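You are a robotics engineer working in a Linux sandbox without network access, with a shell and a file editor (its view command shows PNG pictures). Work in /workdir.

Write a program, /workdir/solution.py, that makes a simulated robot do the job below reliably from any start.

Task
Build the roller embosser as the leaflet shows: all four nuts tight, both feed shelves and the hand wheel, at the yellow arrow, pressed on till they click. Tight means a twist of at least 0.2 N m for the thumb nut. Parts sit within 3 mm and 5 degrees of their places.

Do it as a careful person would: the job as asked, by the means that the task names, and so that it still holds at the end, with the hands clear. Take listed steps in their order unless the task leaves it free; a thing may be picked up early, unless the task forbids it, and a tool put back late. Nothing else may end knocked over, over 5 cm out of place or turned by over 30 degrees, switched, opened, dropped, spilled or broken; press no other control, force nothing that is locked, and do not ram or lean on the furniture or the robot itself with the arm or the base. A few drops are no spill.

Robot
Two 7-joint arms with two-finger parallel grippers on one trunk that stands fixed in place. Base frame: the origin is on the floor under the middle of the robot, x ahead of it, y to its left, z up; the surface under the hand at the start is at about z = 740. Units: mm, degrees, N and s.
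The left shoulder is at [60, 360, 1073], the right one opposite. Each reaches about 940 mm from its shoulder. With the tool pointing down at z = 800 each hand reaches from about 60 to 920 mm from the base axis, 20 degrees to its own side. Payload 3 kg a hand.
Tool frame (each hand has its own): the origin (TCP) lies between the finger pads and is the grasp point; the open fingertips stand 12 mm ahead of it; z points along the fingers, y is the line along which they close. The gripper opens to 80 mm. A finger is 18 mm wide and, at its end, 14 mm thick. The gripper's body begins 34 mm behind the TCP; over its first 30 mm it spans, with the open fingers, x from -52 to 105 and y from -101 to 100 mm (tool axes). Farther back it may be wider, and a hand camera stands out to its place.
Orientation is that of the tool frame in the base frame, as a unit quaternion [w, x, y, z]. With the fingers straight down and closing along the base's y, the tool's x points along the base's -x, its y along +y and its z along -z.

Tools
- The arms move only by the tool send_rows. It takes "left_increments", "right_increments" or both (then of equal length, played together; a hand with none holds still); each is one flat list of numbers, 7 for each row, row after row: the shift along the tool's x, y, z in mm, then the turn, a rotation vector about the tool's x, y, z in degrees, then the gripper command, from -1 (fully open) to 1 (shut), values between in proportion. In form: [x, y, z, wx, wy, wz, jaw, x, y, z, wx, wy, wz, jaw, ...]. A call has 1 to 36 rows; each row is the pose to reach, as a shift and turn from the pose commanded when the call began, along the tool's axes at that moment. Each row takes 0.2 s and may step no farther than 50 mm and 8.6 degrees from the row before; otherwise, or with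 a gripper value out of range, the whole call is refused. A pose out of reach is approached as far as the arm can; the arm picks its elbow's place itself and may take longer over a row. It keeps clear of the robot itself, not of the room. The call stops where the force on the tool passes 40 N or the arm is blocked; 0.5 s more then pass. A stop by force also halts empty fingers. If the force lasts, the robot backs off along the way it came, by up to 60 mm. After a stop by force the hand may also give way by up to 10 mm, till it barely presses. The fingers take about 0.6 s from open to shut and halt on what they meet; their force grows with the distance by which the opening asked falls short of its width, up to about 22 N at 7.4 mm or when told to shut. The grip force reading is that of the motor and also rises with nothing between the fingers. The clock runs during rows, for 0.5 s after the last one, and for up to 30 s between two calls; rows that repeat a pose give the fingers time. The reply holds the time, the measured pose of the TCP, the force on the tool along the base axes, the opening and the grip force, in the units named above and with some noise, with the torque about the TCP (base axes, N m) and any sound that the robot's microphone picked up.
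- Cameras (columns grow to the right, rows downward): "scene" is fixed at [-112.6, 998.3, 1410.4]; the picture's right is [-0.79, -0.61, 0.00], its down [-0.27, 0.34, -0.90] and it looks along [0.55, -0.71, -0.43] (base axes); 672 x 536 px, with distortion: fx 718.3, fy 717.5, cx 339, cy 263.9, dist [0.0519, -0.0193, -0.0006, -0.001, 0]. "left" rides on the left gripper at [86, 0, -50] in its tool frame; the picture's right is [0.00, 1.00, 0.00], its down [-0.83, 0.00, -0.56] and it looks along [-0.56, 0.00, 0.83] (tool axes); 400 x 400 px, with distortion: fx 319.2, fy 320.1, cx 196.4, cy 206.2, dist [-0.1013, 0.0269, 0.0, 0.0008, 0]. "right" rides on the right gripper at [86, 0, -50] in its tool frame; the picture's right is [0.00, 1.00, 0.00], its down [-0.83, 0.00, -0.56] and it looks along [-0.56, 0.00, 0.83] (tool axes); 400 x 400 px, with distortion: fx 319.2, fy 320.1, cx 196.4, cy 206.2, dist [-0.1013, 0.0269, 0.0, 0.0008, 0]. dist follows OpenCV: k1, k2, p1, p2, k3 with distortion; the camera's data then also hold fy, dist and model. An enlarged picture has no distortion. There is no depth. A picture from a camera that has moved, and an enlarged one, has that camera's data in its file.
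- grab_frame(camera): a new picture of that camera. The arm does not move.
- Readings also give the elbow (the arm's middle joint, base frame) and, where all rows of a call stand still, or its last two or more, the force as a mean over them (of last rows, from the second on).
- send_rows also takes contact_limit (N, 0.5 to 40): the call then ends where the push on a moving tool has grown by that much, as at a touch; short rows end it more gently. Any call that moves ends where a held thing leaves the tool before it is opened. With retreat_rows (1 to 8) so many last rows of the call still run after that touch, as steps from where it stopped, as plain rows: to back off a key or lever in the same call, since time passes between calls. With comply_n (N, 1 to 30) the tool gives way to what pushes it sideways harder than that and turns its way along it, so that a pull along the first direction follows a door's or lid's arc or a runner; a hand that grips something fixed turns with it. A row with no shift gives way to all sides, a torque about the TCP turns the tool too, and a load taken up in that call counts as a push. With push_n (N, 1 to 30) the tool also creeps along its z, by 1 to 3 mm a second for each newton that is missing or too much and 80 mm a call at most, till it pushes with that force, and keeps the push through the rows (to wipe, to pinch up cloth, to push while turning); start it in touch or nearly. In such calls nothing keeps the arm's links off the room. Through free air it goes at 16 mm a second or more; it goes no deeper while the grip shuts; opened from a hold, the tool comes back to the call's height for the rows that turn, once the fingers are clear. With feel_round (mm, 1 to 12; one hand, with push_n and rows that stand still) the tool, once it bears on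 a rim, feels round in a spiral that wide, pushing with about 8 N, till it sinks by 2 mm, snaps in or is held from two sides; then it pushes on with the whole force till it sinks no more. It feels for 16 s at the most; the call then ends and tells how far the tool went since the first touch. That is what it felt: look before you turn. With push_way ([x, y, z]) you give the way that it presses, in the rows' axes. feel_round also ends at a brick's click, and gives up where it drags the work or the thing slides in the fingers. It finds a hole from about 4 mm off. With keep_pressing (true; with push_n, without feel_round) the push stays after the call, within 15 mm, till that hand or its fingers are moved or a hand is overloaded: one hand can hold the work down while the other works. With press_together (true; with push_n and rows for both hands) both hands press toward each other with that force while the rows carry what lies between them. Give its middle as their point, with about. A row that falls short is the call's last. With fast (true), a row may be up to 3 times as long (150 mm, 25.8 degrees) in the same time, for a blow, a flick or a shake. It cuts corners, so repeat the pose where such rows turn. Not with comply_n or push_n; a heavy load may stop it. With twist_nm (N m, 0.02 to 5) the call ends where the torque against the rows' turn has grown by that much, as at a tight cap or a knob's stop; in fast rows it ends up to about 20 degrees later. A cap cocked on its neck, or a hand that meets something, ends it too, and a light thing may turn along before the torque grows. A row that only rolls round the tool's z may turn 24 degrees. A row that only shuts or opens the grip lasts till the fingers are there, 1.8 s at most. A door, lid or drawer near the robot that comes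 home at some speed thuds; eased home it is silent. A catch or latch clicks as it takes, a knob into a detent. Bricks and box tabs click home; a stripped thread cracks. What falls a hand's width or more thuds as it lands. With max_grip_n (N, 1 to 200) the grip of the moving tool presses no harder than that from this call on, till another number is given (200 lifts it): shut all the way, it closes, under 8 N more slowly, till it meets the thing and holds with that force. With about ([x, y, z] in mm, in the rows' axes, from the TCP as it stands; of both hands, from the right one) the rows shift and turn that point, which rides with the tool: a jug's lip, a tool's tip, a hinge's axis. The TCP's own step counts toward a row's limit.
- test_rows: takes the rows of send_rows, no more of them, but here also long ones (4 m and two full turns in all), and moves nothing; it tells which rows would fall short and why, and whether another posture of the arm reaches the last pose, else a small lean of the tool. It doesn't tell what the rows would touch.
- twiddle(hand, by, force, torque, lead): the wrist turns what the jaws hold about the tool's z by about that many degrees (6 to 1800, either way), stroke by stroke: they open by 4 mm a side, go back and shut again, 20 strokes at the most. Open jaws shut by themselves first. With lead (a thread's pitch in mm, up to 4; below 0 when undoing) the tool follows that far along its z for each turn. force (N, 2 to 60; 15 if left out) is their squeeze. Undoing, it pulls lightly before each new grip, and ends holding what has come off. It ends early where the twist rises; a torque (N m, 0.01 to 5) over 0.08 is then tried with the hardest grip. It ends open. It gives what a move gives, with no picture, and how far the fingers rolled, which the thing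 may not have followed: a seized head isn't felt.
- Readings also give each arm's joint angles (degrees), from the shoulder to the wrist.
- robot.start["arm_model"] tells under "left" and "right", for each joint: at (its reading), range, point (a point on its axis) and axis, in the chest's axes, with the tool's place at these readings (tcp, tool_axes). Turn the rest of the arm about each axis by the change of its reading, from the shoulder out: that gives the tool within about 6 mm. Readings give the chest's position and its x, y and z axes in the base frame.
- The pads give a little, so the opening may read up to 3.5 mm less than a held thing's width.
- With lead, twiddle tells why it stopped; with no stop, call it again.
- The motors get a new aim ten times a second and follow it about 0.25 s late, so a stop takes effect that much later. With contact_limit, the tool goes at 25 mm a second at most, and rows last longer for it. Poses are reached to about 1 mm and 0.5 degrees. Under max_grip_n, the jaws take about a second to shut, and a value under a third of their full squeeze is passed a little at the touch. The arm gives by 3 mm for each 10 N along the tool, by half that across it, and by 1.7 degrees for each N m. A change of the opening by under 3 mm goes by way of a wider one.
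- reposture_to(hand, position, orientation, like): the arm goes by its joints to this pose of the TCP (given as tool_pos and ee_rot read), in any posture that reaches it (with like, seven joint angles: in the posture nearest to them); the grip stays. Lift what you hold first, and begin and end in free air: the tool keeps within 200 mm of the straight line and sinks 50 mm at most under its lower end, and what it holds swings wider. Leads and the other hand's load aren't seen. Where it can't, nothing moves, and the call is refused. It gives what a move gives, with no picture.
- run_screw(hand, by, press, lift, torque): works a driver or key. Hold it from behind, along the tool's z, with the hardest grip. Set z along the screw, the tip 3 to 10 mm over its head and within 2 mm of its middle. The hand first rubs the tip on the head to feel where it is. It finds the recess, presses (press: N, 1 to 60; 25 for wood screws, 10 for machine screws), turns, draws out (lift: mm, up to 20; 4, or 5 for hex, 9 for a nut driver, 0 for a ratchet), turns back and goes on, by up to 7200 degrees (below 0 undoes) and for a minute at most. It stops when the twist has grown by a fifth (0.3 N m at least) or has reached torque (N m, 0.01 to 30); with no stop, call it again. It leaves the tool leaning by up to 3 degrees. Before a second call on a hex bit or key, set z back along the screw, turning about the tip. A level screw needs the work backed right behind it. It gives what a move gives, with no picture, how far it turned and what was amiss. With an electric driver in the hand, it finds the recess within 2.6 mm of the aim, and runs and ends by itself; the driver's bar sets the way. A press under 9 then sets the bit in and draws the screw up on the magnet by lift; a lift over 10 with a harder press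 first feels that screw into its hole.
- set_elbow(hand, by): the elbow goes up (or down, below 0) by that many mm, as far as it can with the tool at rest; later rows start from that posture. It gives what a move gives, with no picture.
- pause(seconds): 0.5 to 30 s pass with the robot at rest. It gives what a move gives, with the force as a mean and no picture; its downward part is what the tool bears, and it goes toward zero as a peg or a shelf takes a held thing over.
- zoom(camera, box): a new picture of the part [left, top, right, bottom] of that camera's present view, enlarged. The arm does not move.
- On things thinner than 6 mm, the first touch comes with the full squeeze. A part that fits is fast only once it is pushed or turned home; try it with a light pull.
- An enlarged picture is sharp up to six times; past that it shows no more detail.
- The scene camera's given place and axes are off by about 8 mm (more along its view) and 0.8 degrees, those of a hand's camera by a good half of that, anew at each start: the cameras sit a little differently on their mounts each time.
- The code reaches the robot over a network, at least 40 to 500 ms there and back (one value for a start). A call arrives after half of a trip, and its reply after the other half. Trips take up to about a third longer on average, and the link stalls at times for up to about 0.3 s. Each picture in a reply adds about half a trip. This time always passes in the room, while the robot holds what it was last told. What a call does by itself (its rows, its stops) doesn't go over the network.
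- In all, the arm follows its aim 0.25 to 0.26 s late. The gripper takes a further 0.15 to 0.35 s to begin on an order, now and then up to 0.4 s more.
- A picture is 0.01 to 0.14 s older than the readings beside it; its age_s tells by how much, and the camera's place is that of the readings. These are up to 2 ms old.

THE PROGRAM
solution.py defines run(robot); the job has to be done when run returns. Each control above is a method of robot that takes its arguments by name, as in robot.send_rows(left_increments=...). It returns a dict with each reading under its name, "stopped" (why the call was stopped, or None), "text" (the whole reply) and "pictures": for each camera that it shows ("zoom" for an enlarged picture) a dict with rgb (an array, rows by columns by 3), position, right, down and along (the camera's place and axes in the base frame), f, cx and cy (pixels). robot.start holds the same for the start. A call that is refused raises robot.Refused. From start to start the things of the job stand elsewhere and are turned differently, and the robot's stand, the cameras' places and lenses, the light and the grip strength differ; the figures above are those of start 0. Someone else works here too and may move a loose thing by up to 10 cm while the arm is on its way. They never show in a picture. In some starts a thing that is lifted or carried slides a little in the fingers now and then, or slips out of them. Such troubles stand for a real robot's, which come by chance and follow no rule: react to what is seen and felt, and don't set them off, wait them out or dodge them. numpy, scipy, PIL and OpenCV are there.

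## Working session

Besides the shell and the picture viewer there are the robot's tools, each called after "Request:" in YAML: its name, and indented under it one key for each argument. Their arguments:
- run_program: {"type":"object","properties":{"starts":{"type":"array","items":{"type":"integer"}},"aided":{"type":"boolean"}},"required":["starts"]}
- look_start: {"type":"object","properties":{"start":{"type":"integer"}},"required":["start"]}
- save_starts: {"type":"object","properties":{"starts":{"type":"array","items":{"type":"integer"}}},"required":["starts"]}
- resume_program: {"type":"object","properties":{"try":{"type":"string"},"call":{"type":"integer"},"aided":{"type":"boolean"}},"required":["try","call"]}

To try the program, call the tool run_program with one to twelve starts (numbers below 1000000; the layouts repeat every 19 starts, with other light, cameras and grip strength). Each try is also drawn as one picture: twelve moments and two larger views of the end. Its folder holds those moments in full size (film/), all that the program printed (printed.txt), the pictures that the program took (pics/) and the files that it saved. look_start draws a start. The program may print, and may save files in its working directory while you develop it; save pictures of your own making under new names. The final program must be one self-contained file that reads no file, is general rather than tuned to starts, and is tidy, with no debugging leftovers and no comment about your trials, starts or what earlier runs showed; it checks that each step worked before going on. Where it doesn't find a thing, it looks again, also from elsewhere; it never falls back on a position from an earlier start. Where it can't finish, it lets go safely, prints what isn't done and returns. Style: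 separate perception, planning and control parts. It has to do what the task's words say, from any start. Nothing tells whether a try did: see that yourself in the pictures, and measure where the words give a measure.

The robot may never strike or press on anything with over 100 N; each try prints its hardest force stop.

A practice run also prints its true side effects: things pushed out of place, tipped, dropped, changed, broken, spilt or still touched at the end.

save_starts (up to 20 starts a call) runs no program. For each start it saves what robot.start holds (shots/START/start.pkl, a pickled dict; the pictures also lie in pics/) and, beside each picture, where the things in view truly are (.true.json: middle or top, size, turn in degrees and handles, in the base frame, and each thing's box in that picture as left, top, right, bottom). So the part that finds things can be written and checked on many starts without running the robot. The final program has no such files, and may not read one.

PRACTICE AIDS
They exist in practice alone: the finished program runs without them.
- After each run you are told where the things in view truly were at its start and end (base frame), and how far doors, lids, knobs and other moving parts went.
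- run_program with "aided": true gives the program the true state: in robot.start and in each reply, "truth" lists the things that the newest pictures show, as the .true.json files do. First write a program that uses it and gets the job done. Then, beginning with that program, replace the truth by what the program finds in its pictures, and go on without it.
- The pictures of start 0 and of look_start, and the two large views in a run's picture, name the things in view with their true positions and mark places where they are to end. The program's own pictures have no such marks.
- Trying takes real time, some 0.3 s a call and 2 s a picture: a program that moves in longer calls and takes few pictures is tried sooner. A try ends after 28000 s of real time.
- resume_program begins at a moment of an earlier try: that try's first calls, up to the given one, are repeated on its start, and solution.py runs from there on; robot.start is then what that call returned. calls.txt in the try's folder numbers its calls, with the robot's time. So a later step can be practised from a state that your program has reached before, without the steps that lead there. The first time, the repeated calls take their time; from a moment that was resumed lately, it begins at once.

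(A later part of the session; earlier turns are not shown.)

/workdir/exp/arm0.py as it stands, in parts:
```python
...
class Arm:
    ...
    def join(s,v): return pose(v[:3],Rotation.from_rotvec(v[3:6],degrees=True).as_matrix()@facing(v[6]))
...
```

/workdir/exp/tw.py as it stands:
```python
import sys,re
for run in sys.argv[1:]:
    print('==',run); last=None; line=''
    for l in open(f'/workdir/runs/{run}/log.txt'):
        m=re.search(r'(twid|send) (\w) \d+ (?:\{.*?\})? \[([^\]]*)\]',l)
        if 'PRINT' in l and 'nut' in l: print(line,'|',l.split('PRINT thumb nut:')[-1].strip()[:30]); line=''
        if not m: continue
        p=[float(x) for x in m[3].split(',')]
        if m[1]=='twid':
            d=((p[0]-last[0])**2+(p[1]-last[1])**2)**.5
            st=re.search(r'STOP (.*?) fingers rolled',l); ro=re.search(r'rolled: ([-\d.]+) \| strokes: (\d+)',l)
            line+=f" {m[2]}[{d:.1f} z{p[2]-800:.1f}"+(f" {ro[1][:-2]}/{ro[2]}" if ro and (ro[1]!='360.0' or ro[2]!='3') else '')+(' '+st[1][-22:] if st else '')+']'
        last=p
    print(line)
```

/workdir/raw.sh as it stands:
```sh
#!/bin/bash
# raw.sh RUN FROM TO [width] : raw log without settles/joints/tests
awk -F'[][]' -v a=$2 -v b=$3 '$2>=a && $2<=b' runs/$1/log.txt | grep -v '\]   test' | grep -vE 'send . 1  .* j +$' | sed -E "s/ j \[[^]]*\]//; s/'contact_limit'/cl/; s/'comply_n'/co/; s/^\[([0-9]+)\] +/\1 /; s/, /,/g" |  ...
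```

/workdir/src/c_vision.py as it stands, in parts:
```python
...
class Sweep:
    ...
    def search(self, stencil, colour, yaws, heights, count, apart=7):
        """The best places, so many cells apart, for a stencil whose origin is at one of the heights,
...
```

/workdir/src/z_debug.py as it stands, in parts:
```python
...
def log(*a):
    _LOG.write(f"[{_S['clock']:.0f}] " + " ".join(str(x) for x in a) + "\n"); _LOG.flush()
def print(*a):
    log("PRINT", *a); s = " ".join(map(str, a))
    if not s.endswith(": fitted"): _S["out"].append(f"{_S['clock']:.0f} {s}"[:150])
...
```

Request:
run_program:
  starts: [19,21,25,28,29,30,31,32,33]
  aided: true

```text
start 19: the program ran to its end; ended at 2770 s after 1266 calls; force stops 0; side effects: none; picture: runs/020_start19/film.png
truly, at the start (base frame, mm): embosser base middle [580.0, -56.0, 800.0], turned -95.0 degrees; black foot block middle [695.0, 396.0, 758.0], turned 147.0 degrees; white bearing block middle [677.0, 197.0, 763.0], turned 25.0 degrees; red pressure block middle [816.0, 287.0, 746.0], turned 2.0 degrees; black foot block middle [610.0, 154.0, 766.0], turned -28.0 degrees; white bearing block middle [611.0, 430.0, 755.0], turned -155.0 degrees; red pressure block middle [622.0, 318.0, 754.0], turned 107.0 degrees; grey rubber roller middle [465.0, -317.0, 767.0], turned -177.0 degrees; pink star roller middle [530.0, -325.0, 767.0], turned -177.0 degrees; bridge plate middle [706.0, -335.0, 762.0], turned 84.0 degrees; cream feed shelf middle [464.0, 359.0, 777.0], turned 142.0 degrees; cream feed shelf middle [430.0, 88.0, 777.0], turned -66.0 degrees; thumb nut middle [748.0, 115.0, 751.0], turned -107.0 degrees; thumb nut middle [747.0, 28.0, 748.0], turned 144.0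 degrees; thumb nut middle [621.0, 77.0, 752.0], turned 116.0 degrees; thumb nut middle [522.0, 107.0, 756.0], turned 19.0 degrees
truly, at the end (base frame, mm): embosser base middle [581.0, -55.0, 800.0], turned -94.0 degrees; black foot block middle [575.0, -135.0, 776.0], turned -94.0 degrees; white bearing block middle [587.0, 25.0, 809.0], turned 86.0 degrees; red pressure block middle [574.0, -135.0, 830.0], turned 86.0 degrees; black foot block middle [586.0, 25.0, 776.0], turned 86.0 degrees; white bearing block middle [575.0, -135.0, 809.0], turned -94.0 degrees; red pressure block middle [587.0, 24.0, 830.0], turned 86.0 degrees; grey rubber roller middle [580.0, -56.0, 788.0], turned 176.0 degrees; pink star roller middle [581.0, -66.0, 819.0], turned 176.0 degrees; bridge plate middle [580.0, -56.0, 850.0], turned 86.0 degrees; cream feed shelf middle [624.0, -59.0, 783.0], turned 85.0 degrees; cream feed shelf middle [538.0, -52.0, 783.0], turned 85.0 degrees; thumb nut middle [613.0, 22.0, 852.0], turned 57.0 degrees; thumb nut middle [600.0, -137.0, 852.0], turned 72.0 degrees; thumb nut middle [549.0, -133.0, 852.0], turned 39.0 degrees; thumb nut middle [561.0, 26.0, 852.0], turned 35.0 degrees
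795 red pressure block: it slipped out of the fingers
1555 thumb nut: setting it down elsewhere for a better grip
1638 thumb nut: it slipped out of the fingers
1684 thumb nut: setting it down elsewhere for a better grip
2017 thumb nut: setting it down elsewhere for a better grip
2534 BUILT; audit
2770 The embosser is built. | 2770s sim, 3362s real, 131 pics

start 21: the program ran to its end; ended at 3104 s after 1295 calls; force stops 0; side effects: none; picture: runs/020_start21/film.png
truly, at the start (base frame, mm): embosser base middle [490.0, 0.0, 800.0], turned -90.0 degrees; black foot block middle [295.0, 344.0, 758.0], turned 173.0 degrees; white bearing block middle [629.0, 307.0, 763.0], turned -18.0 degrees; red pressure block middle [648.0, 19.0, 746.0], turned -35.0 degrees; black foot block middle [363.0, 117.0, 763.0], turned 51.0 degrees; white bearing block middle [537.0, 188.0, 763.0], turned -16.0 degrees; red pressure block middle [608.0, 428.0, 746.0], turned 115.0 degrees; grey rubber roller middle [356.0, -294.0, 767.0], turned -177.0 degrees; pink star roller middle [422.0, -302.0, 767.0], turned -177.0 degrees; bridge plate middle [592.0, -235.0, 762.0], turned -93.0 degrees; cream feed shelf middle [377.0, 323.0, 781.0], turned -90.0 degrees; cream feed shelf middle [481.0, 386.0, 777.0], turned 106.0 degrees; thumb nut middle [712.0, 294.0, 748.0], turned -22.0 degrees; thumb nut middle [650.0, 160.0, 749.0], turned -114.0 degrees; thumb nut middle [610.0, 228.0, 756.0], turned -116.0 degrees; thumb nut middle [442.0, 175.0, 756.0], turned 90.0 degrees
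truly, at the end (base frame, mm): embosser base middle [485.0, 1.0, 800.0], turned -91.0 degrees; white bearing block middle [487.0, 81.0, 809.0], turned 89.0 degrees; red pressure block middle [484.0, -78.0, 830.0], turned -91.0 degrees; black foot block middle [487.0, 81.0, 776.0], turned 89.0 degrees; white bearing block middle [484.0, -79.0, 809.0], turned -91.0 degrees; red pressure block middle [486.0, 82.0, 830.0], turned -91.0 degrees; grey rubber roller middle [485.0, 1.0, 788.0], turned 179.0 degrees; pink star roller middle [485.0, -9.0, 819.0], turned 179.0 degrees; bridge plate middle [486.0, 2.0, 850.0], turned -91.0 degrees; cream feed shelf middle [528.0, 0.0, 783.0], turned -91.0 degrees; cream feed shelf middle [442.0, 2.0, 783.0], turned -91.0 degrees; thumb nut middle [458.0, -79.0, 852.0], turned -46.0 degrees; thumb nut middle [510.0, -79.0, 852.0], turned 129.0 degrees; thumb nut middle [460.0, 81.0, 852.0], turned -146.0 degrees; thumb nut middle [512.0, 81.0, 852.0], turned 125.0 degrees; black hand wheel middle [484.0, -106.0, 819.0], turned -1.0 degrees
316 black foot block: it is not where it was seen
442 black foot block: setting it down elsewhere for a better grip
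1001 feed shelf: it has been moved
1133 red pressure block: setting it down elsewhere for a better grip
1242 red pressure block: setting it down elsewhere for a better grip
2835 BUILT; audit
3104 The embosser is built. | 3104s sim, 3756s real, 142 pics

start 25: the program ran to its end; ended at 2596 s after 1165 calls; force stops 0; side effects: none; picture: runs/020_start25/film.png
truly, at the start (base frame, mm): embosser base middle [503.0, -58.0, 800.0], turned 15.0 degrees; black foot block middle [825.0, 251.0, 758.0], turned -167.0 degrees; white bearing block middle [690.0, 250.0, 763.0], turned -90.0 degrees; red pressure block middle [641.0, 96.0, 754.0], turned -5.0 degrees; black foot block middle [707.0, 386.0, 758.0], turned -127.0 degrees; white bearing block middle [605.0, 314.0, 763.0], turned -108.0 degrees; red pressure block middle [574.0, 444.0, 746.0], turned 28.0 degrees; grey rubber roller middle [461.0, -310.0, 767.0], turned -180.0 degrees; pink star roller middle [526.0, -321.0, 767.0], turned -180.0 degrees; bridge plate middle [756.0, -371.0, 761.0], turned -54.0 degrees; cream feed shelf middle [455.0, 277.0, 777.0], turned -177.0 degrees; cream feed shelf middle [433.0, 128.0, 777.0], turned -57.0 degrees; thumb nut middle [726.0, 130.0, 756.0], turned -171.0 degrees; thumb nut middle [695.0, 67.0, 752.0], turned 3.0 degrees; thumb nut middle [598.0, 125.0, 756.0], turned 90.0 degrees; thumb nut middle [542.0, 125.0, 756.0], turned 90.0 degrees
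truly, at the end (base frame, mm): embosser base middle [501.0, -57.0, 800.0], turned 15.0 degrees; black foot block middle [424.0, -78.0, 776.0], turned -165.0 degrees; white bearing block middle [424.0, -77.0, 809.0], turned -165.0 degrees; red pressure block middle [424.0, -78.0, 830.0], turned 15.0 degrees; black foot block middle [579.0, -37.0, 776.0], turned -165.0 degrees; white bearing block middle [579.0, -36.0, 809.0], turned -165.0 degrees; red pressure block middle [578.0, -37.0, 830.0], turned 15.0 degrees; grey rubber roller middle [500.0, -58.0, 788.0], turned 105.0 degrees; pink star roller middle [511.0, -54.0, 819.0], turned -75.0 degrees; bridge plate middle [502.0, -57.0, 850.0], turned -165.0 degrees; cream feed shelf middle [512.0, -99.0, 783.0], turned 15.0 degrees; thumb nut middle [585.0, -62.0, 852.0], turned 179.0 degrees; thumb nut middle [417.0, -52.0, 852.0], turned 78.0 degrees; thumb nut middle [572.0, -11.0, 852.0], turned 51.0 degrees; thumb nut middle [431.0, -103.0, 852.0], turned 78.0 degrees; black hand wheel middle [605.0, -29.0, 819.0], turned -75.0 degrees
768 red pressure block: it doesn't sit in its place
1765 thumb nut: setting it down elsewhere for a better grip
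1837 thumb nut: setting it down elsewhere for a better grip
2359 BUILT; audit
2596 The embosser is built. | 2596s sim, 3259s real, 123 pics

start 28: the program ran to its end; ended at 2600 s after 1248 calls; force stops 0; side effects: none; picture: runs/020_start28/film.png
truly, at the start (base frame, mm): embosser base middle [440.0, 0.0, 800.0], turned -90.0 degrees; black foot block middle [481.0, 357.0, 766.0], turned 139.0 degrees; white bearing block middle [255.0, 401.0, 755.0], turned -173.0 degrees; red pressure block middle [313.0, -43.0, 746.0], turned -12.0 degrees; black foot block middle [440.0, 225.0, 766.0], turned -106.0 degrees; white bearing block middle [588.0, -24.0, 755.0], turned 5.0 degrees; red pressure block middle [345.0, 440.0, 746.0], turned -95.0 degrees; grey rubber roller middle [313.0, -273.0, 767.0], turned 170.0 degrees; pink star roller middle [375.0, -295.0, 767.0], turned 170.0 degrees; bridge plate middle [542.0, -313.0, 762.0], turned -100.0 degrees; cream feed shelf middle [470.0, 441.0, 773.0], turned 5.0 degrees; cream feed shelf middle [280.0, 198.0, 777.0], turned -131.0 degrees; thumb nut middle [554.0, 194.0, 756.0], turned 126.0 degrees; thumb nut middle [476.0, 116.0, 752.0], turned 2.0 degrees; thumb nut middle [448.0, 175.0, 756.0], turned 90.0 degrees; thumb nut middle [324.0, 94.0, 748.0], turned 52.0 degrees
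truly, at the end (base frame, mm): embosser base middle [437.0, 0.0, 800.0], turned -90.0 degrees; white bearing block middle [438.0, 80.0, 809.0], turned -90.0 degrees; red pressure block middle [437.0, -80.0, 830.0], turned 89.0 degrees; black foot block middle [438.0, 80.0, 776.0], turned -90.0 degrees; white bearing block middle [438.0, -80.0, 809.0], turned -90.0 degrees; red pressure block middle [438.0, 80.0, 830.0], turned -90.0 degrees; grey rubber roller middle [438.0, -2.0, 788.0], turned 180.0 degrees; pink star roller middle [438.0, -10.0, 819.0], turned 180.0 degrees; bridge plate middle [438.0, -1.0, 850.0], turned -90.0 degrees; cream feed shelf middle [480.0, 0.0, 783.0], turned -90.0 degrees; cream feed shelf middle [394.0, 0.0, 783.0], turned 89.0 degrees; thumb nut middle [463.0, -80.0, 852.0], turned 66.0 degrees; thumb nut middle [412.0, 80.0, 852.0], turned 144.0 degrees; thumb nut middle [411.0, -80.0, 852.0], turned 55.0 degrees; thumb nut middle [464.0, 80.0, 852.0], turned 34.0 degrees; black hand wheel middle [437.0, -107.0, 819.0], turned 0.0 degrees
446 white bearing block: setting it down elsewhere for a better grip
811 red pressure block: setting it down elsewhere for a better grip
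1749 thumb nut: setting it down elsewhere for a better grip
1842 thumb nut: setting it down elsewhere for a better grip
2378 BUILT; audit
2600 The embosser is built. | 2600s sim, 3411s real, 122 pics

start 29: the program ran to its end; ended at 2771 s after 1252 calls; force stops 0; side effects: none; picture: runs/020_start29/film.png
truly, at the start (base frame, mm): embosser base middle [493.0, -110.0, 800.0], turned 158.0 degrees; black foot block middle [670.0, -114.0, 758.0], turned -9.0 degrees; white bearing block middle [725.0, 171.0, 759.0], turned 84.0 degrees; red pressure block middle [510.0, 367.0, 746.0], turned -122.0 degrees; black foot block middle [710.0, 311.0, 758.0], turned 93.0 degrees; white bearing block middle [594.0, 251.0, 763.0], turned -114.0 degrees; red pressure block middle [414.0, 183.0, 754.0], turned -105.0 degrees; grey rubber roller middle [407.0, -369.0, 767.0], turned 175.0 degrees; pink star roller middle [471.0, -386.0, 767.0], turned 175.0 degrees; bridge plate middle [648.0, -430.0, 762.0], turned -109.0 degrees; cream feed shelf middle [394.0, 283.0, 777.0], turned -118.0 degrees; cream feed shelf middle [400.0, 83.0, 777.0], turned -149.0 degrees; thumb nut middle [650.0, 140.0, 756.0], turned 120.0 degrees; thumb nut middle [631.0, 27.0, 751.0], turned -177.0 degrees; thumb nut middle [548.0, 75.0, 756.0], turned 90.0 degrees; thumb nut middle [503.0, 50.0, 756.0], turned 43.0 degrees
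truly, at the end (base frame, mm): embosser base middle [492.0, -112.0, 800.0], turned 157.0 degrees; black foot block middle [565.0, -144.0, 776.0], turned -23.0 degrees; white bearing block middle [565.0, -143.0, 809.0], turned -23.0 degrees; red pressure block middle [418.0, -80.0, 830.0], turned 157.0 degrees; black foot block middle [418.0, -80.0, 776.0], turned -23.0 degrees; white bearing block middle [418.0, -79.0, 809.0], turned 157.0 degrees; red pressure block middle [566.0, -143.0, 830.0], turned 157.0 degrees; grey rubber roller middle [493.0, -112.0, 788.0], turned -113.0 degrees; pink star roller middle [483.0, -107.0, 819.0], turned 67.0 degrees; bridge plate middle [493.0, -111.0, 850.0], turned -23.0 degrees; cream feed shelf middle [509.0, -72.0, 783.0], turned 157.0 degrees; thumb nut middle [576.0, -119.0, 852.0], turned 104.0 degrees; thumb nut middle [408.0, -104.0, 852.0], turned 114.0 degrees; thumb nut middle [429.0, -56.0, 852.0], turned 104.0 degrees; thumb nut middle [555.0, -167.0, 852.0], turned 14.0 degrees; black hand wheel middle [394.0, -69.0, 819.0], turned -113.0 degrees
206 black foot block: setting it down elsewhere for a better grip
924 red pressure block: it doesn't sit in its place
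2453 hand wheel: the base doesn't show where it was
2550 BUILT; audit
2771 The embosser is built. | 2771s sim, 3536s real, 129 pics

start 30: the program ran to its end; ended at 2762 s after 1302 calls; force stops 0; side effects: none; picture: runs/020_start30/film.png
truly, at the start (base frame, mm): embosser base middle [472.0, -105.0, 800.0], turned -90.0 degrees; black foot block middle [446.0, 349.0, 758.0], turned -115.0 degrees; white bearing block middle [608.0, -73.0, 755.0], turned -22.0 degrees; red pressure block middle [740.0, 140.0, 746.0], turned -166.0 degrees; black foot block middle [588.0, 354.0, 758.0], turned -78.0 degrees; white bearing block middle [589.0, 114.0, 763.0], turned -11.0 degrees; red pressure block middle [452.0, 130.0, 754.0], turned -8.0 degrees; grey rubber roller middle [363.0, -354.0, 767.0], turned 172.0 degrees; pink star roller middle [426.0, -375.0, 767.0], turned 172.0 degrees; bridge plate middle [594.0, -387.0, 762.0], turned -98.0 degrees; cream feed shelf middle [357.0, 213.0, 777.0], turned -169.0 degrees; cream feed shelf middle [336.0, -67.0, 773.0], turned -73.0 degrees; thumb nut middle [634.0, 10.0, 748.0], turned -86.0 degrees; thumb nut middle [528.0, 14.0, 752.0], turned -9.0 degrees; thumb nut middle [501.0, 191.0, 756.0], turned 125.0 degrees; thumb nut middle [378.0, 141.0, 756.0], turned -102.0 degrees
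truly, at the end (base frame, mm): embosser base middle [470.0, -105.0, 800.0], turned -91.0 degrees; white bearing block middle [469.0, -184.0, 809.0], turned -91.0 degrees; red pressure block middle [471.0, -25.0, 830.0], turned -91.0 degrees; black foot block middle [469.0, -184.0, 776.0], turned 89.0 degrees; white bearing block middle [470.0, -24.0, 809.0], turned -91.0 degrees; red pressure block middle [469.0, -185.0, 830.0], turned -91.0 degrees; grey rubber roller middle [471.0, -105.0, 788.0], turned 179.0 degrees; pink star roller middle [470.0, -115.0, 819.0], turned 179.0 degrees; bridge plate middle [470.0, -104.0, 850.0], turned -91.0 degrees; cream feed shelf middle [427.0, -104.0, 783.0], turned 89.0 degrees; cream feed shelf middle [513.0, -105.0, 783.0], turned -91.0 degrees; thumb nut middle [445.0, -24.0, 852.0], turned -11.0 degrees; thumb nut middle [443.0, -184.0, 852.0], turned -140.0 degrees; thumb nut middle [495.0, -185.0, 852.0], turned 45.0 degrees; thumb nut middle [497.0, -25.0, 852.0], turned -100.0 degrees; black hand wheel middle [469.0, -212.0, 819.0], turned 0.0 degrees
338 black foot block: setting it down elsewhere for a better grip
373 black foot block: it has been moved
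395 black foot block: setting it down elsewhere for a better grip
443 black foot block: setting it down elsewhere for a better grip
1952 thumb nut: setting it down elsewhere for a better grip
2006 thumb nut: setting it down elsewhere for a better grip
2560 BUILT; audit
2762 The embosser is built. | 2762s sim, 3457s real, 136 pics

start 31: the program ran to its end; ended at 2769 s after 1222 calls; force stops 0; side effects: none; picture: runs/020_start31/film.png
truly, at the start (base frame, mm): embosser base middle [581.0, -40.0, 800.0], turned -88.0 degrees; black foot block middle [657.0, 299.0, 766.0], turned -15.0 degrees; white bearing block middle [404.0, 201.0, 755.0], turned -164.0 degrees; red pressure block middle [514.0, 153.0, 754.0], turned -164.0 degrees; black foot block middle [724.0, 423.0, 758.0], turned 46.0 degrees; white bearing block middle [482.0, 390.0, 755.0], turned 62.0 degrees; red pressure block middle [430.0, 46.0, 746.0], turned -86.0 degrees; grey rubber roller middle [465.0, -307.0, 767.0], turned 172.0 degrees; pink star roller middle [528.0, -327.0, 767.0], turned 172.0 degrees; bridge plate middle [695.0, -338.0, 762.0], turned -98.0 degrees; cream feed shelf middle [837.0, 221.0, 773.0], turned -16.0 degrees; cream feed shelf middle [432.0, -82.0, 773.0], turned -57.0 degrees; thumb nut middle [754.0, 92.0, 752.0], turned 90.0 degrees; thumb nut middle [665.0, 135.0, 756.0], turned 140.0 degrees; thumb nut middle [595.0, 160.0, 756.0], turned -149.0 degrees; thumb nut middle [572.0, 225.0, 756.0], turned 54.0 degrees
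truly, at the end (base frame, mm): embosser base middle [580.0, -39.0, 800.0], turned -88.0 degrees; black foot block middle [582.0, -119.0, 776.0], turned 91.0 degrees; white bearing block middle [583.0, -119.0, 809.0], turned 91.0 degrees; red pressure block middle [577.0, 41.0, 830.0], turned -88.0 degrees; white bearing block middle [579.0, 41.0, 809.0], turned 91.0 degrees; red pressure block middle [583.0, -119.0, 830.0], turned -88.0 degrees; grey rubber roller middle [581.0, -40.0, 788.0], turned -179.0 degrees; pink star roller middle [581.0, -49.0, 819.0], turned -179.0 degrees; bridge plate middle [580.0, -40.0, 850.0], turned -88.0 degrees; cream feed shelf middle [537.0, -40.0, 783.0], turned 92.0 degrees; cream feed shelf middle [623.0, -38.0, 783.0], turned -88.0 degrees; thumb nut middle [609.0, -118.0, 852.0], turned -147.0 degrees; thumb nut middle [604.0, 42.0, 852.0], turned -163.0 degrees; thumb nut middle [557.0, -120.0, 852.0], turned -135.0 degrees; thumb nut middle [552.0, 40.0, 852.0], turned 79.0 degrees; black hand wheel middle [584.0, -146.0, 819.0], turned -179.0 degrees
839 red pressure block: it has been moved
1869 thumb nut: setting it down elsewhere for a better grip
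1928 thumb nut: setting it down elsewhere for a better grip
2509 BUILT; audit
2769 The embosser is built. | 2769s sim, 3398s real, 124 pics

start 32: the program ran to its end; ended at 1112 s after 733 calls; force stops 0; side effects: none; picture: runs/020_start32/film.png
truly, at the start (base frame, mm): embosser base middle [550.0, -147.0, 800.0], turned 76.0 degrees; black foot block middle [804.0, 165.0, 764.0], turned 57.0 degrees; white bearing block middle [532.0, 307.0, 755.0], turned -156.0 degrees; red pressure block middle [687.0, 33.0, 754.0], turned -90.0 degrees; black foot block middle [673.0, 124.0, 766.0], turned -137.0 degrees; white bearing block middle [767.0, 265.0, 755.0], turned -126.0 degrees; red pressure block middle [658.0, 287.0, 746.0], turned -65.0 degrees; grey rubber roller middle [521.0, -478.0, 767.0], turned -171.0 degrees; pink star roller middle [587.0, -479.0, 767.0], turned -171.0 degrees; bridge plate middle [767.0, -424.0, 762.0], turned 94.0 degrees; cream feed shelf middle [513.0, 90.0, 777.0], turned 13.0 degrees; cream feed shelf middle [756.0, -205.0, 773.0], turned -91.0 degrees; thumb nut middle [799.0, 59.0, 751.0], turned 36.0 degrees; thumb nut middle [700.0, -114.0, 748.0], turned 125.0 degrees; thumb nut middle [611.0, 69.0, 756.0], turned 161.0 degrees; thumb nut middle [592.0, 25.0, 756.0], turned 90.0 degrees
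truly, at the end (base frame, mm): embosser base middle [550.0, -147.0, 800.0], turned 76.0 degrees; black foot block middle [530.0, -225.0, 776.0], turned 76.0 degrees; white bearing block middle [530.0, -224.0, 818.0], turned -104.0 degrees; red pressure block middle [687.0, 33.0, 754.0], turned -90.0 degrees; black foot block middle [570.0, -69.0, 776.0], turned -104.0 degrees; white bearing block middle [571.0, -69.0, 809.0], turned -104.0 degrees; grey rubber roller middle [550.0, -149.0, 788.0], turned 166.0 degrees; pink star roller middle [587.0, -479.0, 767.0], turned -171.0 degrees; bridge plate middle [768.0, -424.0, 762.0], turned 94.0 degrees; cream feed shelf middle [512.0, 90.0, 777.0], turned 13.0 degrees; cream feed shelf middle [756.0, -205.0, 773.0], turned -91.0 degrees; thumb nut middle [799.0, 59.0, 751.0], turned 36.0 degrees; thumb nut middle [700.0, -114.0, 748.0], turned 125.0 degrees; thumb nut middle [611.0, 69.0, 756.0], turned 161.0 degrees; thumb nut middle [592.0, 25.0, 756.0], turned 90.0 degrees; black hand wheel middle [660.0, -456.0, 775.0], turned -171.0 degrees
474 white bearing block: it doesn't sit in its place
528 white bearing block: it is not where it was seen
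640 white bearing block: it is not where it was seen
749 white bearing block: it is not where it was seen
862 white bearing block: it is not where it was seen
1112 Not finished: no further white bearing block was found. Still to fit: 1 x white bearing block, 1 x pink roller, 2 x feed shelf, 2 x red pressure  | 1112s sim, 1348s real, 129 pics

start 33: the program ran to its end; ended at 2950 s after 1275 calls; force stops 0; side effects: none; picture: runs/020_start33/film.png
truly, at the start (base frame, mm): embosser base middle [492.0, -50.0, 800.0], turned -90.0 degrees; black foot block middle [701.0, 317.0, 758.0], turned -119.0 degrees; white bearing block middle [494.0, 307.0, 763.0], turned 105.0 degrees; red pressure block middle [652.0, 396.0, 746.0], turned 63.0 degrees; black foot block middle [560.0, 189.0, 766.0], turned 4.0 degrees; white bearing block middle [665.0, 113.0, 750.0], turned -14.0 degrees; red pressure block middle [338.0, 308.0, 754.0], turned 118.0 degrees; grey rubber roller middle [361.0, -318.0, 767.0], turned 177.0 degrees; pink star roller middle [426.0, -332.0, 767.0], turned 177.0 degrees; bridge plate middle [564.0, -391.0, 762.0], turned -1.0 degrees; cream feed shelf middle [335.0, -94.0, 773.0], turned -136.0 degrees; cream feed shelf middle [377.0, 147.0, 781.0], turned -90.0 degrees; thumb nut middle [660.0, -26.0, 748.0], turned -65.0 degrees; thumb nut middle [599.0, 92.0, 756.0], turned 19.0 degrees; thumb nut middle [456.0, 67.0, 752.0], turned 173.0 degrees; thumb nut middle [436.0, 189.0, 756.0], turned 90.0 degrees
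truly, at the end (base frame, mm): embosser base middle [491.0, -50.0, 800.0], turned -89.0 degrees; black foot block middle [492.0, -130.0, 776.0], turned 91.0 degrees; white bearing block middle [490.0, 30.0, 809.0], turned 91.0 degrees; red pressure block middle [490.0, 30.0, 830.0], turned 91.0 degrees; black foot block middle [490.0, 30.0, 776.0], turned 91.0 degrees; white bearing block middle [491.0, -130.0, 809.0], turned -89.0 degrees; grey rubber roller middle [491.0, -50.0, 788.0], turned -179.0 degrees; pink star roller middle [491.0, -60.0, 819.0], turned -180.0 degrees; bridge plate middle [491.0, -50.0, 850.0], turned 91.0 degrees; cream feed shelf middle [534.0, -50.0, 783.0], turned 91.0 degrees; cream feed shelf middle [448.0, -50.0, 783.0], turned 90.0 degrees; thumb nut middle [516.0, 30.0, 852.0], turned 34.0 degrees; thumb nut middle [517.0, -130.0, 852.0], turned -36.0 degrees; thumb nut middle [465.0, -130.0, 852.0], turned -180.0 degrees; thumb nut middle [464.0, 30.0, 852.0], turned 79.0 degrees; black hand wheel middle [492.0, -157.0, 819.0], turned -180.0 degrees
258 black foot block: it has been moved
558 white bearing block: setting it down elsewhere for a better grip
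614 white bearing block: setting it down elsewhere for a better grip
2040 thumb nut: setting it down elsewhere for a better grip
2101 thumb nut: setting it down elsewhere for a better grip
2690 BUILT; audit
2950 The embosser is built. | 2950s sim, 3641s real, 130 pics
```

```bash
cd /workdir
for s in 19 21 25 28 29 30 31 33; do grep -h AUDIT runs/020_start$s/log.txt | sed -E "s/^\[[0-9]+\] AUDIT/$s/; s/, / /g; s/0\././g" | cut -c1-130; done; python3 exp/tw.py 020_start19 020_start21 020_start25 020_start28| sed 's/o the torque asked for/T/g' | cut -c1-200
```

```text
19 0 grip 44.2 w 24.1 [-.02 -.13 -.1 -.03 -.08 -.21 .24 .01 .42 .22 .2 .52 .54 .26]
19 1 grip 45.0 w 24.8 [-.05 -.06 -.04 -.02 -.05 -.04 -.02 .04 -.0 -.01 -.0 .02 .02 -.01]
19 2 grip 43.6 w 25.5 [-.13 -.02 -.03 -.01 -.02 -.01 -.04 -.04 -.03 -.01 .03 -.01 -.0 -.03]
19 3 grip 43.9 w 23.3 [.14 .08 .15 .15 -.17 -.22 -.18 .06 .1 -.05 -.03 -.04 .02 -.02]
21 0 grip 36.9 w 23.9 [.0 .27 .14 .11 .2 .3 .06 .09 -.15 .04 .01 -.12 -.32 .0]
21 1 grip 37.1 w 24.7 [-.07 -.01 -.03 -.04 .0 -.02 -.06 .02 -.02 .0 -.05 -.04 -.08 .0]
21 2 grip 36.6 w 23.4 [.2 -.12 -.04 .01 .04 -.01 .0 .01 -.03 .02 .0 .01 .03 .03]
21 3 grip 37.1 w 23.7 [.17 -.01 .14 .09 .03 .16 -.11 -.02 -.16 -.14 -.06 -.08 -.04 -.04]
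25 0 grip 31.8 w 24.7 [.05 .06 .1 -.14 -.16 -.1 .03 .22 .17 .33 .27 .27 .21 .3]
25 1 grip 32.1 w 25.4 [-.19 -.05 -.05 -.04 -.07 .04 -.03 -.04 -.0 -.0 .01 .02 .01 .01]
25 2 grip 32.3 w 24.0 [-.12 -.17 -.11 -.04 -.06 -.05 -.02 .01 -.01 -.03 -.02 -.01 -.02 .0]
25 3 grip 32.1 w 23.7 [-.01 -.08 -.06 -.08 -.05 -.06 -.03 -.03 .02 .02 -.06 .03 -.01 .01]
28 0 grip 24.2 w 25.5 [-.04 -.16 .01 .16 .13 .17 .14 .26 .11 .09 .14 .15 .06 .02]
28 1 grip 24.4 w 24.0 [-.16 -.11 -.09 -.13 -.03 -.03 .01 -.05 -.01 -.02 -.13 -.19 -.13 -.09]
28 2 grip 23.7 w 23.5 [.14 .08 .09 -.13 -.03 -.08 -.03 -.05 -.02 -.02 -.0 .01 -.0 -.03]
28 3 grip 23.9 w 23.8 [-.04 -.01 .04 .04 .1 -.1 -.29 -.05 -.07 -.08 -.06 -.08 -.06 .01]
29 0 grip 37.0 w 25.2 [.11 .13 .34 .2 .4 .19 .12 .27 .18 .03 .14 .21 .1 -.06]
29 1 grip 37.0 w 25.4 [-.05 -.08 -.08 -.09 -.02 -.02 -.07 -.04 -.06 -.05 -.01 -.02 -.08 -.04]
29 2 grip 37.4 w 23.5 [.23 .07 -.23 -.11 -.09 -.05 .01 -.12 -.03 -.03 -.03 -.01 -.01 -.0]
29 3 grip 31.0 w 23.6 [.03 -.07 .12 .01 .11 .0 -.12 -.01 -.18 .03 -.05 -.04 -.11 -.02]
30 0 grip 42.9 w 25.6 [.02 .14 .11 .3 .44 .47 .48 .39 .35 .21 .18 .11 .02 .1]
30 1 grip 42.5 w 24.9 [-.04 -.06 -.05 .01 -.02 .0 -.04 .02 .0 .0 .03 .05 .02 .01]
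30 2 grip 42.7 w 23.3 [.28 -.0 -.09 -.05 .02 -.05 -.02 -.01 .01 -.0 -.02 -.03 .04 .02]
30 3 grip 38.8 w 23.4 [.21 .1 -.15 -.0 -.14 -.11 -.08 -.02 -.08 -.05 .03 -.02 -.02 -.02]
31 0 grip 4.7 w 24.5 [-.12 -.16 -.18 -.08 .23 .15 .29 .16 .43 .44 .29 .38 .4 .15]
31 1 grip 41.3 w 24.4 [-.08 -.09 -.08 -.01 -.04 .0 -.04 .01 .0 -.03 -.02 -.03 -.07 -.03]
31 2 grip 41.3 w 25.1 [-.08 -.01 .02 -.03 -.01 -.09 .0 -.04 -.04 -.02 -.03 -.04 -.03 -.01]
31 3 grip 4.7 w 23.5 [.06 .28 .02 -.2 -.12 .05 .01 -.04 -.04 .03 .02 -.06 .01 -.01]
33 0 grip 23.5 w 24.9 [.18 .16 .2 .14 .19 .19 .1 .1 .07 .08 .08 .03 .01 .02]
33 1 grip 22.9 w 24.6 [-.13 -.13 -.03 -.04 -.01 -.04 -.04 -.04 -.06 -.03 .0 .0 .02 .0]
33 2 grip 22.6 w 23.7 [-.09 -.08 -.07 -.07 -.01 -.01 -.03 -.04 -.0 -.02 -.04 -.01 -.01 -.05]
33 3 grip 23.4 w 23.5 [.03 .19 -.06 -.11 -.19 -.04 -.14 -.11 -.08 -.08 -.01 -.03 -.04 -.04]
== 020_start19
 r[0.2 z67.5] r[0.4 z65.0] r[1.6 z64.1] r[2.5 z62.8] r[1.6 z61.2] r[0.8 z59.7] r[2.1 z59.4 2/2 T] | fitted
 l[1.7 z65.7] l[1.1 z65.5] l[0.2 z63.8] l[0.2 z62.4] l[1.0 z62.0] l[1.3 z58.9] l[0.9 z60.5 49/2 T] | fitted
 | setting it down elsewhere for 
 | it slipped out of the fingers
 | setting it down elsewhere for 
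 l[1.2 z66.4 360/4] l[1.2 z65.3 360/4] l[1.1 z64.5 360/4] l[1.1 z61.3 360/4] l[1.0 z62.3 360/4] l[1.3 z59.4 360/4] l[1.7 z60.9 12/2 T] | fitted
 | setting it down elsewhere for 
 l[0.3 z63.8] l[1.1 z66.1] l[2.2 z64.7] l[1.7 z62.6] l[1.3 z61.9] l[1.3 z60.5] l[1.4 z60.2 22/2 T] | fitted
 r[1.1 z59.3 21/2 T] r[0.7 z59.9 21/2 T] r[0.5 z58.2 22/2 T] r[0.2 z59.9 22/2 T]
== 020_start21
 l[1.1 z72.6] l[2.3 z63.0] l[1.5 z62.0] l[1.3 z61.4 360/4] l[0.8 z59.6 360/4] l[1.0 z58.9 360/4] l[0.4 z58.6 12/2 T] | fitted
 l[0.7 z63.9] l[1.1 z64.0] l[1.0 z62.9] l[0.3 z61.0] l[1.1 z60.4] l[0.6 z58.9] l[0.6 z58.6 11/2 T] | fitted
 l[1.5 z64.3 360/4] l[1.2 z64.7 360/4] l[0.9 z62.8 360/4] l[0.7 z62.1 360/4] l[1.4 z60.7 360/4] l[1.1 z60.2 360/4] l[0.1 z58.4 55/2 T] | fitted
 r[0.7 z67.2] r[1.0 z63.9] r[0.5 z61.3 360/4] r[0.7 z61.8 360/4] r[0.7 z60.0 360/4] r[0.7 z58.8 360/4] r[0.4 z58.7 12/2 T] | fitted
 r[0.3 z57.6 48/2 T] r[2.0 z57.7 152/4 T] r[0.5 z58.3 48/2 T] r[0.6 z60.5 360/7] r[1.0 z58.3 63/2 T]
== 020_start25
 l[2.2 z63.8] l[0.4 z64.3] l[0.4 z63.2] l[0.5 z62.6] l[0.3 z60.5] l[1.6 z59.7] l[0.4 z59.1 2/2 T] | fitted
 l[0.1 z64.6] l[0.3 z64.3] l[0.1 z63.1] l[1.1 z61.8] l[1.0 z60.6] l[0.9 z58.9] l[0.3 z58.5 22/2 T] | fitted
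 r[0.3 z64.2 360/4] r[1.3 z64.9 360/4] r[1.2 z62.8 360/4] r[0.9 z62.1 360/4] r[1.2 z60.5 360/4] r[1.1 z59.3 360/4] r[0.1 z59.5 2/2 T] | fitted
 | setting it down elsewhere for 
 | setting it down elsewhere for 
 r[0.2 z66.9 360/4] r[0.3 z64.4 360/4] r[0.9 z63.4 360/4] r[1.2 z61.6 360/4] r[1.3 z60.9 360/4] r[2.1 z58.8 360/4] r[1.0 z59.4 11/2 T] | fitted
 r[0.6 z58.1 11/2 T] r[0.5 z59.0 12/2 T] r[0.3 z57.9 2/2 T] r[0.3 z59.5 2/2 T]
== 020_start28
 r[0.1 z70.6] r[1.3 z63.6] r[0.9 z62.2] r[1.5 z61.6] r[0.9 z60.7] r[1.7 z59.3] r[1.5 z59.0 2/2 T] | fitted
 l[0.4 z64.5] l[0.2 z64.2] l[1.1 z62.8] l[0.4 z61.7] l[1.5 z60.8] l[0.5 z59.6] l[0.8 z60.1 22/2 T] | fitted
 l[0.9 z64.0] l[1.1 z63.7] l[1.0 z62.7] l[1.3 z60.7] l[1.3 z60.1] l[1.8 z58.8] l[1.8 z59.3 12/2 T] | fitted
 | setting it down elsewhere for 
 | setting it down elsewhere for 
 r[2.4 z67.5 360/4] r[1.8 z64.7 360/4] r[1.1 z61.8 360/4] r[1.4 z62.4 360/4] r[1.0 z59.8 360/4] r[0.8 z59.7 360/4] r[0.5 z58.5 21/2 T] | fitted
 r[0.5 z59.4 2/2 T] r[0.5 z57.8 97/4 T] r[1.3 z58.2 30/2 T] r[0.9 z58.5 64/2 T]
```

```bash
cd /workdir; ./raw.sh 020_start32 425 560 170 | grep -v "^[0-9]* send . [0-9]* *\["
```

```text
427 send l 8 {cl: 10} [533.7,306.9,808.7] F [1.2,0.3,0.2] w 37.5   
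429 send l 3 {cl: 10} [532.4,307.8,806.8] F [0.1,0.3,0.3] w 37.5   
429 CONF 47 [-0.0,0.1,0.2][0.0,0.1,-0.1] TRUE[532.0,307.0,755.0] y-156.0 t0
433 send l 6 {cl: 6} [530.3,307.3,761.4] F [0.6,0.4,-0.6] w 37.5   
435 send l 3 {cl: 14.0} [531.1,306.5,774.6] F [-0.4,0.1,0.1] w 19.9   
444 send l 3 {cl: 8} [531.2,-225.1,895.4] F [-0.5,0.1,0.1] w 19.9   
446 send l 3 {cl: 8} [529.9,-223.0,895.9] F [0.5,-0.4,-1.0] w 19.9   
446 HELD white 48 0.91 [-0.3,0.3,0.1][0.0,-0.2,0.1] [530.8,-222.9,889.9] y75.7 t0.0 TRUE[531.0,-223.0,889.0] y-104.0 t0
446 BASE [48] True 0.75 [-0.2,0.1,-0.0][0.0,-0.0,0.0] [550.4,-146.3,739.9] y75.6 t0.0 TRUE[550.0,-147.0,800.0] y76.0 t0
451 send l 20 {cl: 10.0,co: 2} [530.7,-224.9,882.1] F [-0.2,-0.1,1.1] w 19.9  STOP row 8: changed 
452 send l 17 {cl: 8.7,co: 2} [530.8,-225.1,882.1] F [-0.7,0.5,0.1] w 19.9  STOP row 3: changed 
453 send l 17 {cl: 9.7,co: 2} [530.9,-225.3,882.1] F [0.1,0.3,0.3] w 19.9  STOP row 3: changed 
461 send l 36 {'push_n': 8,'feel_round': 4} [528.3,-223.6,824.7] F [-0.5,0.4,0.3] w 19.9  STOP row 36: it sank and bears again,or is held from two sides the left tool wen
464 BASE [49] True 0.73 [0.0,-0.0,-0.1][-0.0,0.0,-0.0] [550.4,-146.3,739.8] y75.6 t0.0 TRUE[550.0,-147.0,800.0] y76.0 t0
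464 SEAT white [49] 0.68 [-0.2,1.0,10.0][0.2,-1.7,-0.1] [529.4,-223.8,818.6] y75.4 t1.8 TRUE[530.0,-224.0,818.0] y-104.0 t2
474 BASE [49,50,51] True 0.73 [-0.5,0.2,0.1][0.0,0.0,-0.0] [549.9,-146.2,739.9] y75.5 t0.0 TRUE[550.0,-147.0,800.0] y76.0 t0
474 SEAT white [49,50,51] 0.71 [0.1,0.6,9.5][-0.1,-2.8,0.1] [529.3,-223.4,818.2] y75.7 t2.8 TRUE[530.0,-224.0,818.0] y-104.0 t2
474 PRINT white bearing block: it doesn't sit in its place
484 repo l 0  [400.0,600.3,1080.1] F [-0.6,0.7,-0.6] w 79.8   
496 BASE [52,53] True 0.77 [-0.5,-1.4,-0.0][-0.0,-0.0,0.0] [549.4,-147.6,739.9] y75.6 t0.0 TRUE[550.0,-147.0,800.0] y76.0 t0
504 repo r 0  [400.1,-599.8,1079.5] F [-0.2,0.7,0.4] w 79.8   
513 FIND 3s {'white': 1} [54,55] white 0.34 [529,-225,819] t0
513 AGAIN white 3s [54,55] 0.34 [528.7,-225.2,818.6] y75.6 t0.2 d[-0.7,-1.8,0.4][-2.7,1.0,-0.1] TRUE[530.0,-224.0,818.0] y-104.0 t2
528 FIND 8s {'white': 1} [56,57] 
528 PRINT white bearing block: it is not where it was seen
545 repo r 0  [400.5,-599.9,1080.3] F [-0.4,-0.1,0.3] w 79.8   
```

```bash
cd /workdir; cat > tmp/t7.py <<'E'
import re,numpy as np
END={19:[(613,22,57),(600,-137,72),(549,-133,39),(561,26,35)],21:[(458,-79,-46),(510,-79,129),(460,81,-146),(512,81,125)],25:[(585,-62,179),(417,-52,78),(572,-11,51),(431,-103,78)],28:[(463,-80,66),(412,80,144),(411,-80,55),(464,80,34)],29:[(576,-119,104),(408,-104,114),(429,-56,104),(555,-167,14)],30:[(445,-24,-11),(443,-184,-140),(495,-185,45),(497,-25,-100)],31:[(609,-118,-147),(604,42,-163),(557,-120,-135),(552,40,79)],33:[(516,30,34),(517,-130,-36),(465,-130,-180),(464,30,79)]}
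w=lambda a:int((a+180)%360-180)
for s,E in END.items():
    S=[]
    for l in open(f'/workdir/runs/020_start{s}/log.txt'):
        m=re.search(r'SEAT nut .*TRUE\[([-\d.]+), ([-\d.]+), [\d.]+\] y([-\d.]+)',l)
        if m: S.append([float(x) for x in m.groups()])
    out=[]
    for x,y,a in E:
        idx=[i for i,q in enumerate(S) if np.hypot(q[0]-x,q[1]-y)<10]; ys=[S[i][2] for i in idx]
        out.append((idx[-1],f"2nd pass {w(ys[0]-ys[-1]):+d} audit {w(ys[-1]-a):+d}"))
    print(s,' | '.join(o for _,o in sorted(out)))
E
python3 tmp/t7.py; grep -h "twid" runs/020_start33/log.txt | tail -6 | cut -c1-260
```

```text
19 2nd pass +7 audit +14 | 2nd pass +0 audit -42 | 2nd pass +1 audit -42 | 2nd pass +5 audit -27
21 2nd pass +3 audit +7 | 2nd pass +0 audit -43 | 2nd pass +1 audit -35 | 2nd pass +8 audit -20
25 2nd pass +7 audit +10 | 2nd pass +3 audit -42 | 2nd pass +2 audit -45 | 2nd pass +6 audit -47
28 2nd pass +6 audit +7 | 2nd pass +4 audit -12 | 2nd pass +4 audit -30 | 2nd pass +3 audit -23
29 2nd pass +1 audit +16 | 2nd pass +8 audit -41 | 2nd pass +13 audit -32 | 2nd pass +6 audit -24
30 2nd pass +7 audit +14 | 2nd pass +4 audit -42 | 2nd pass +1 audit -34 | 2nd pass +6 audit -33
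31 2nd pass +2 audit +13 | 2nd pass +4 audit -43 | 2nd pass +1 audit -43 | 2nd pass +7 audit -32
33 2nd pass +7 audit +7 | 2nd pass +2 audit -43 | 2nd pass +6 audit -44 | 2nd pass +4 audit -34
[2380]     twid l 0 {'by': 360, 'force': 20, 'torque': 0.2, 'lead': 2} [465.6, -130.8, 859.8] F [0.0, 0.3, 1.1] w 37.4 g0.0 T0.0 j [4, 46, 52, 104, -45, 52, -192]  fingers rolled: 360.0 | strokes: 3
[2404]     twid l 0 {'by': 360, 'force': 20, 'torque': 0.2, 'lead': 2} [465.7, -130.8, 859.0] F [0.8, 0.1, 0.3] w 37.6 g0.1 T0.0 j [26, 34, 25, 107, -20, 43, -45] STOP the twist at the wrist rose to the torque asked for fingers rolled: 11.0 | strokes: 2
[2461]     twid r 0 {'by': 360, 'force': 20, 'torque': 0.2, 'lead': 2} [518.2, -130.1, 859.3] F [0.1, 0.1, 0.4] w 38.3 g0.0 T0.02 j [7, 15, 18, 135, -9, 30, -2] STOP the twist at the wrist rose to the torque asked for fingers rolled: 49.0 | strokes: 2
[2503]     twid r 0 {'by': 360, 'force': 20, 'torque': 0.2, 'lead': 2} [465.1, -130.5, 859.1] F [0.3, 0.4, 1.0] w 40.3 g0.1 T0.01 j [14, 9, 14, 144, -5, 26, 57] STOP the twist at the wrist rose to the torque asked for fingers rolled: 63.0 | strokes: 2
[2565]     twid r 0 {'by': 360, 'force': 20, 'torque': 0.2, 'lead': 2} [515.9, 30.0, 859.0] F [0.6, 0.3, 0.6] w 37.7 g0.0 T0.03 j [33, 26, 7, 116, -5, 38, -14] STOP the twist at the wrist rose to the torque asked for fingers rolled: 176.0 | strokes: 5
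[2609]     twid r 0 {'by': 360, 'force': 20, 'torque': 0.2, 'lead': 2} [463.9, 29.8, 858.1] F [1.2, 0.0, 0.1] w 40.0 g0.0 T-0.01 j [15, 24, 27, 124, -18, 35, -8] STOP the twist at the wrist rose to the torque asked for fingers rolled: 48.0 | strokes: 2
```

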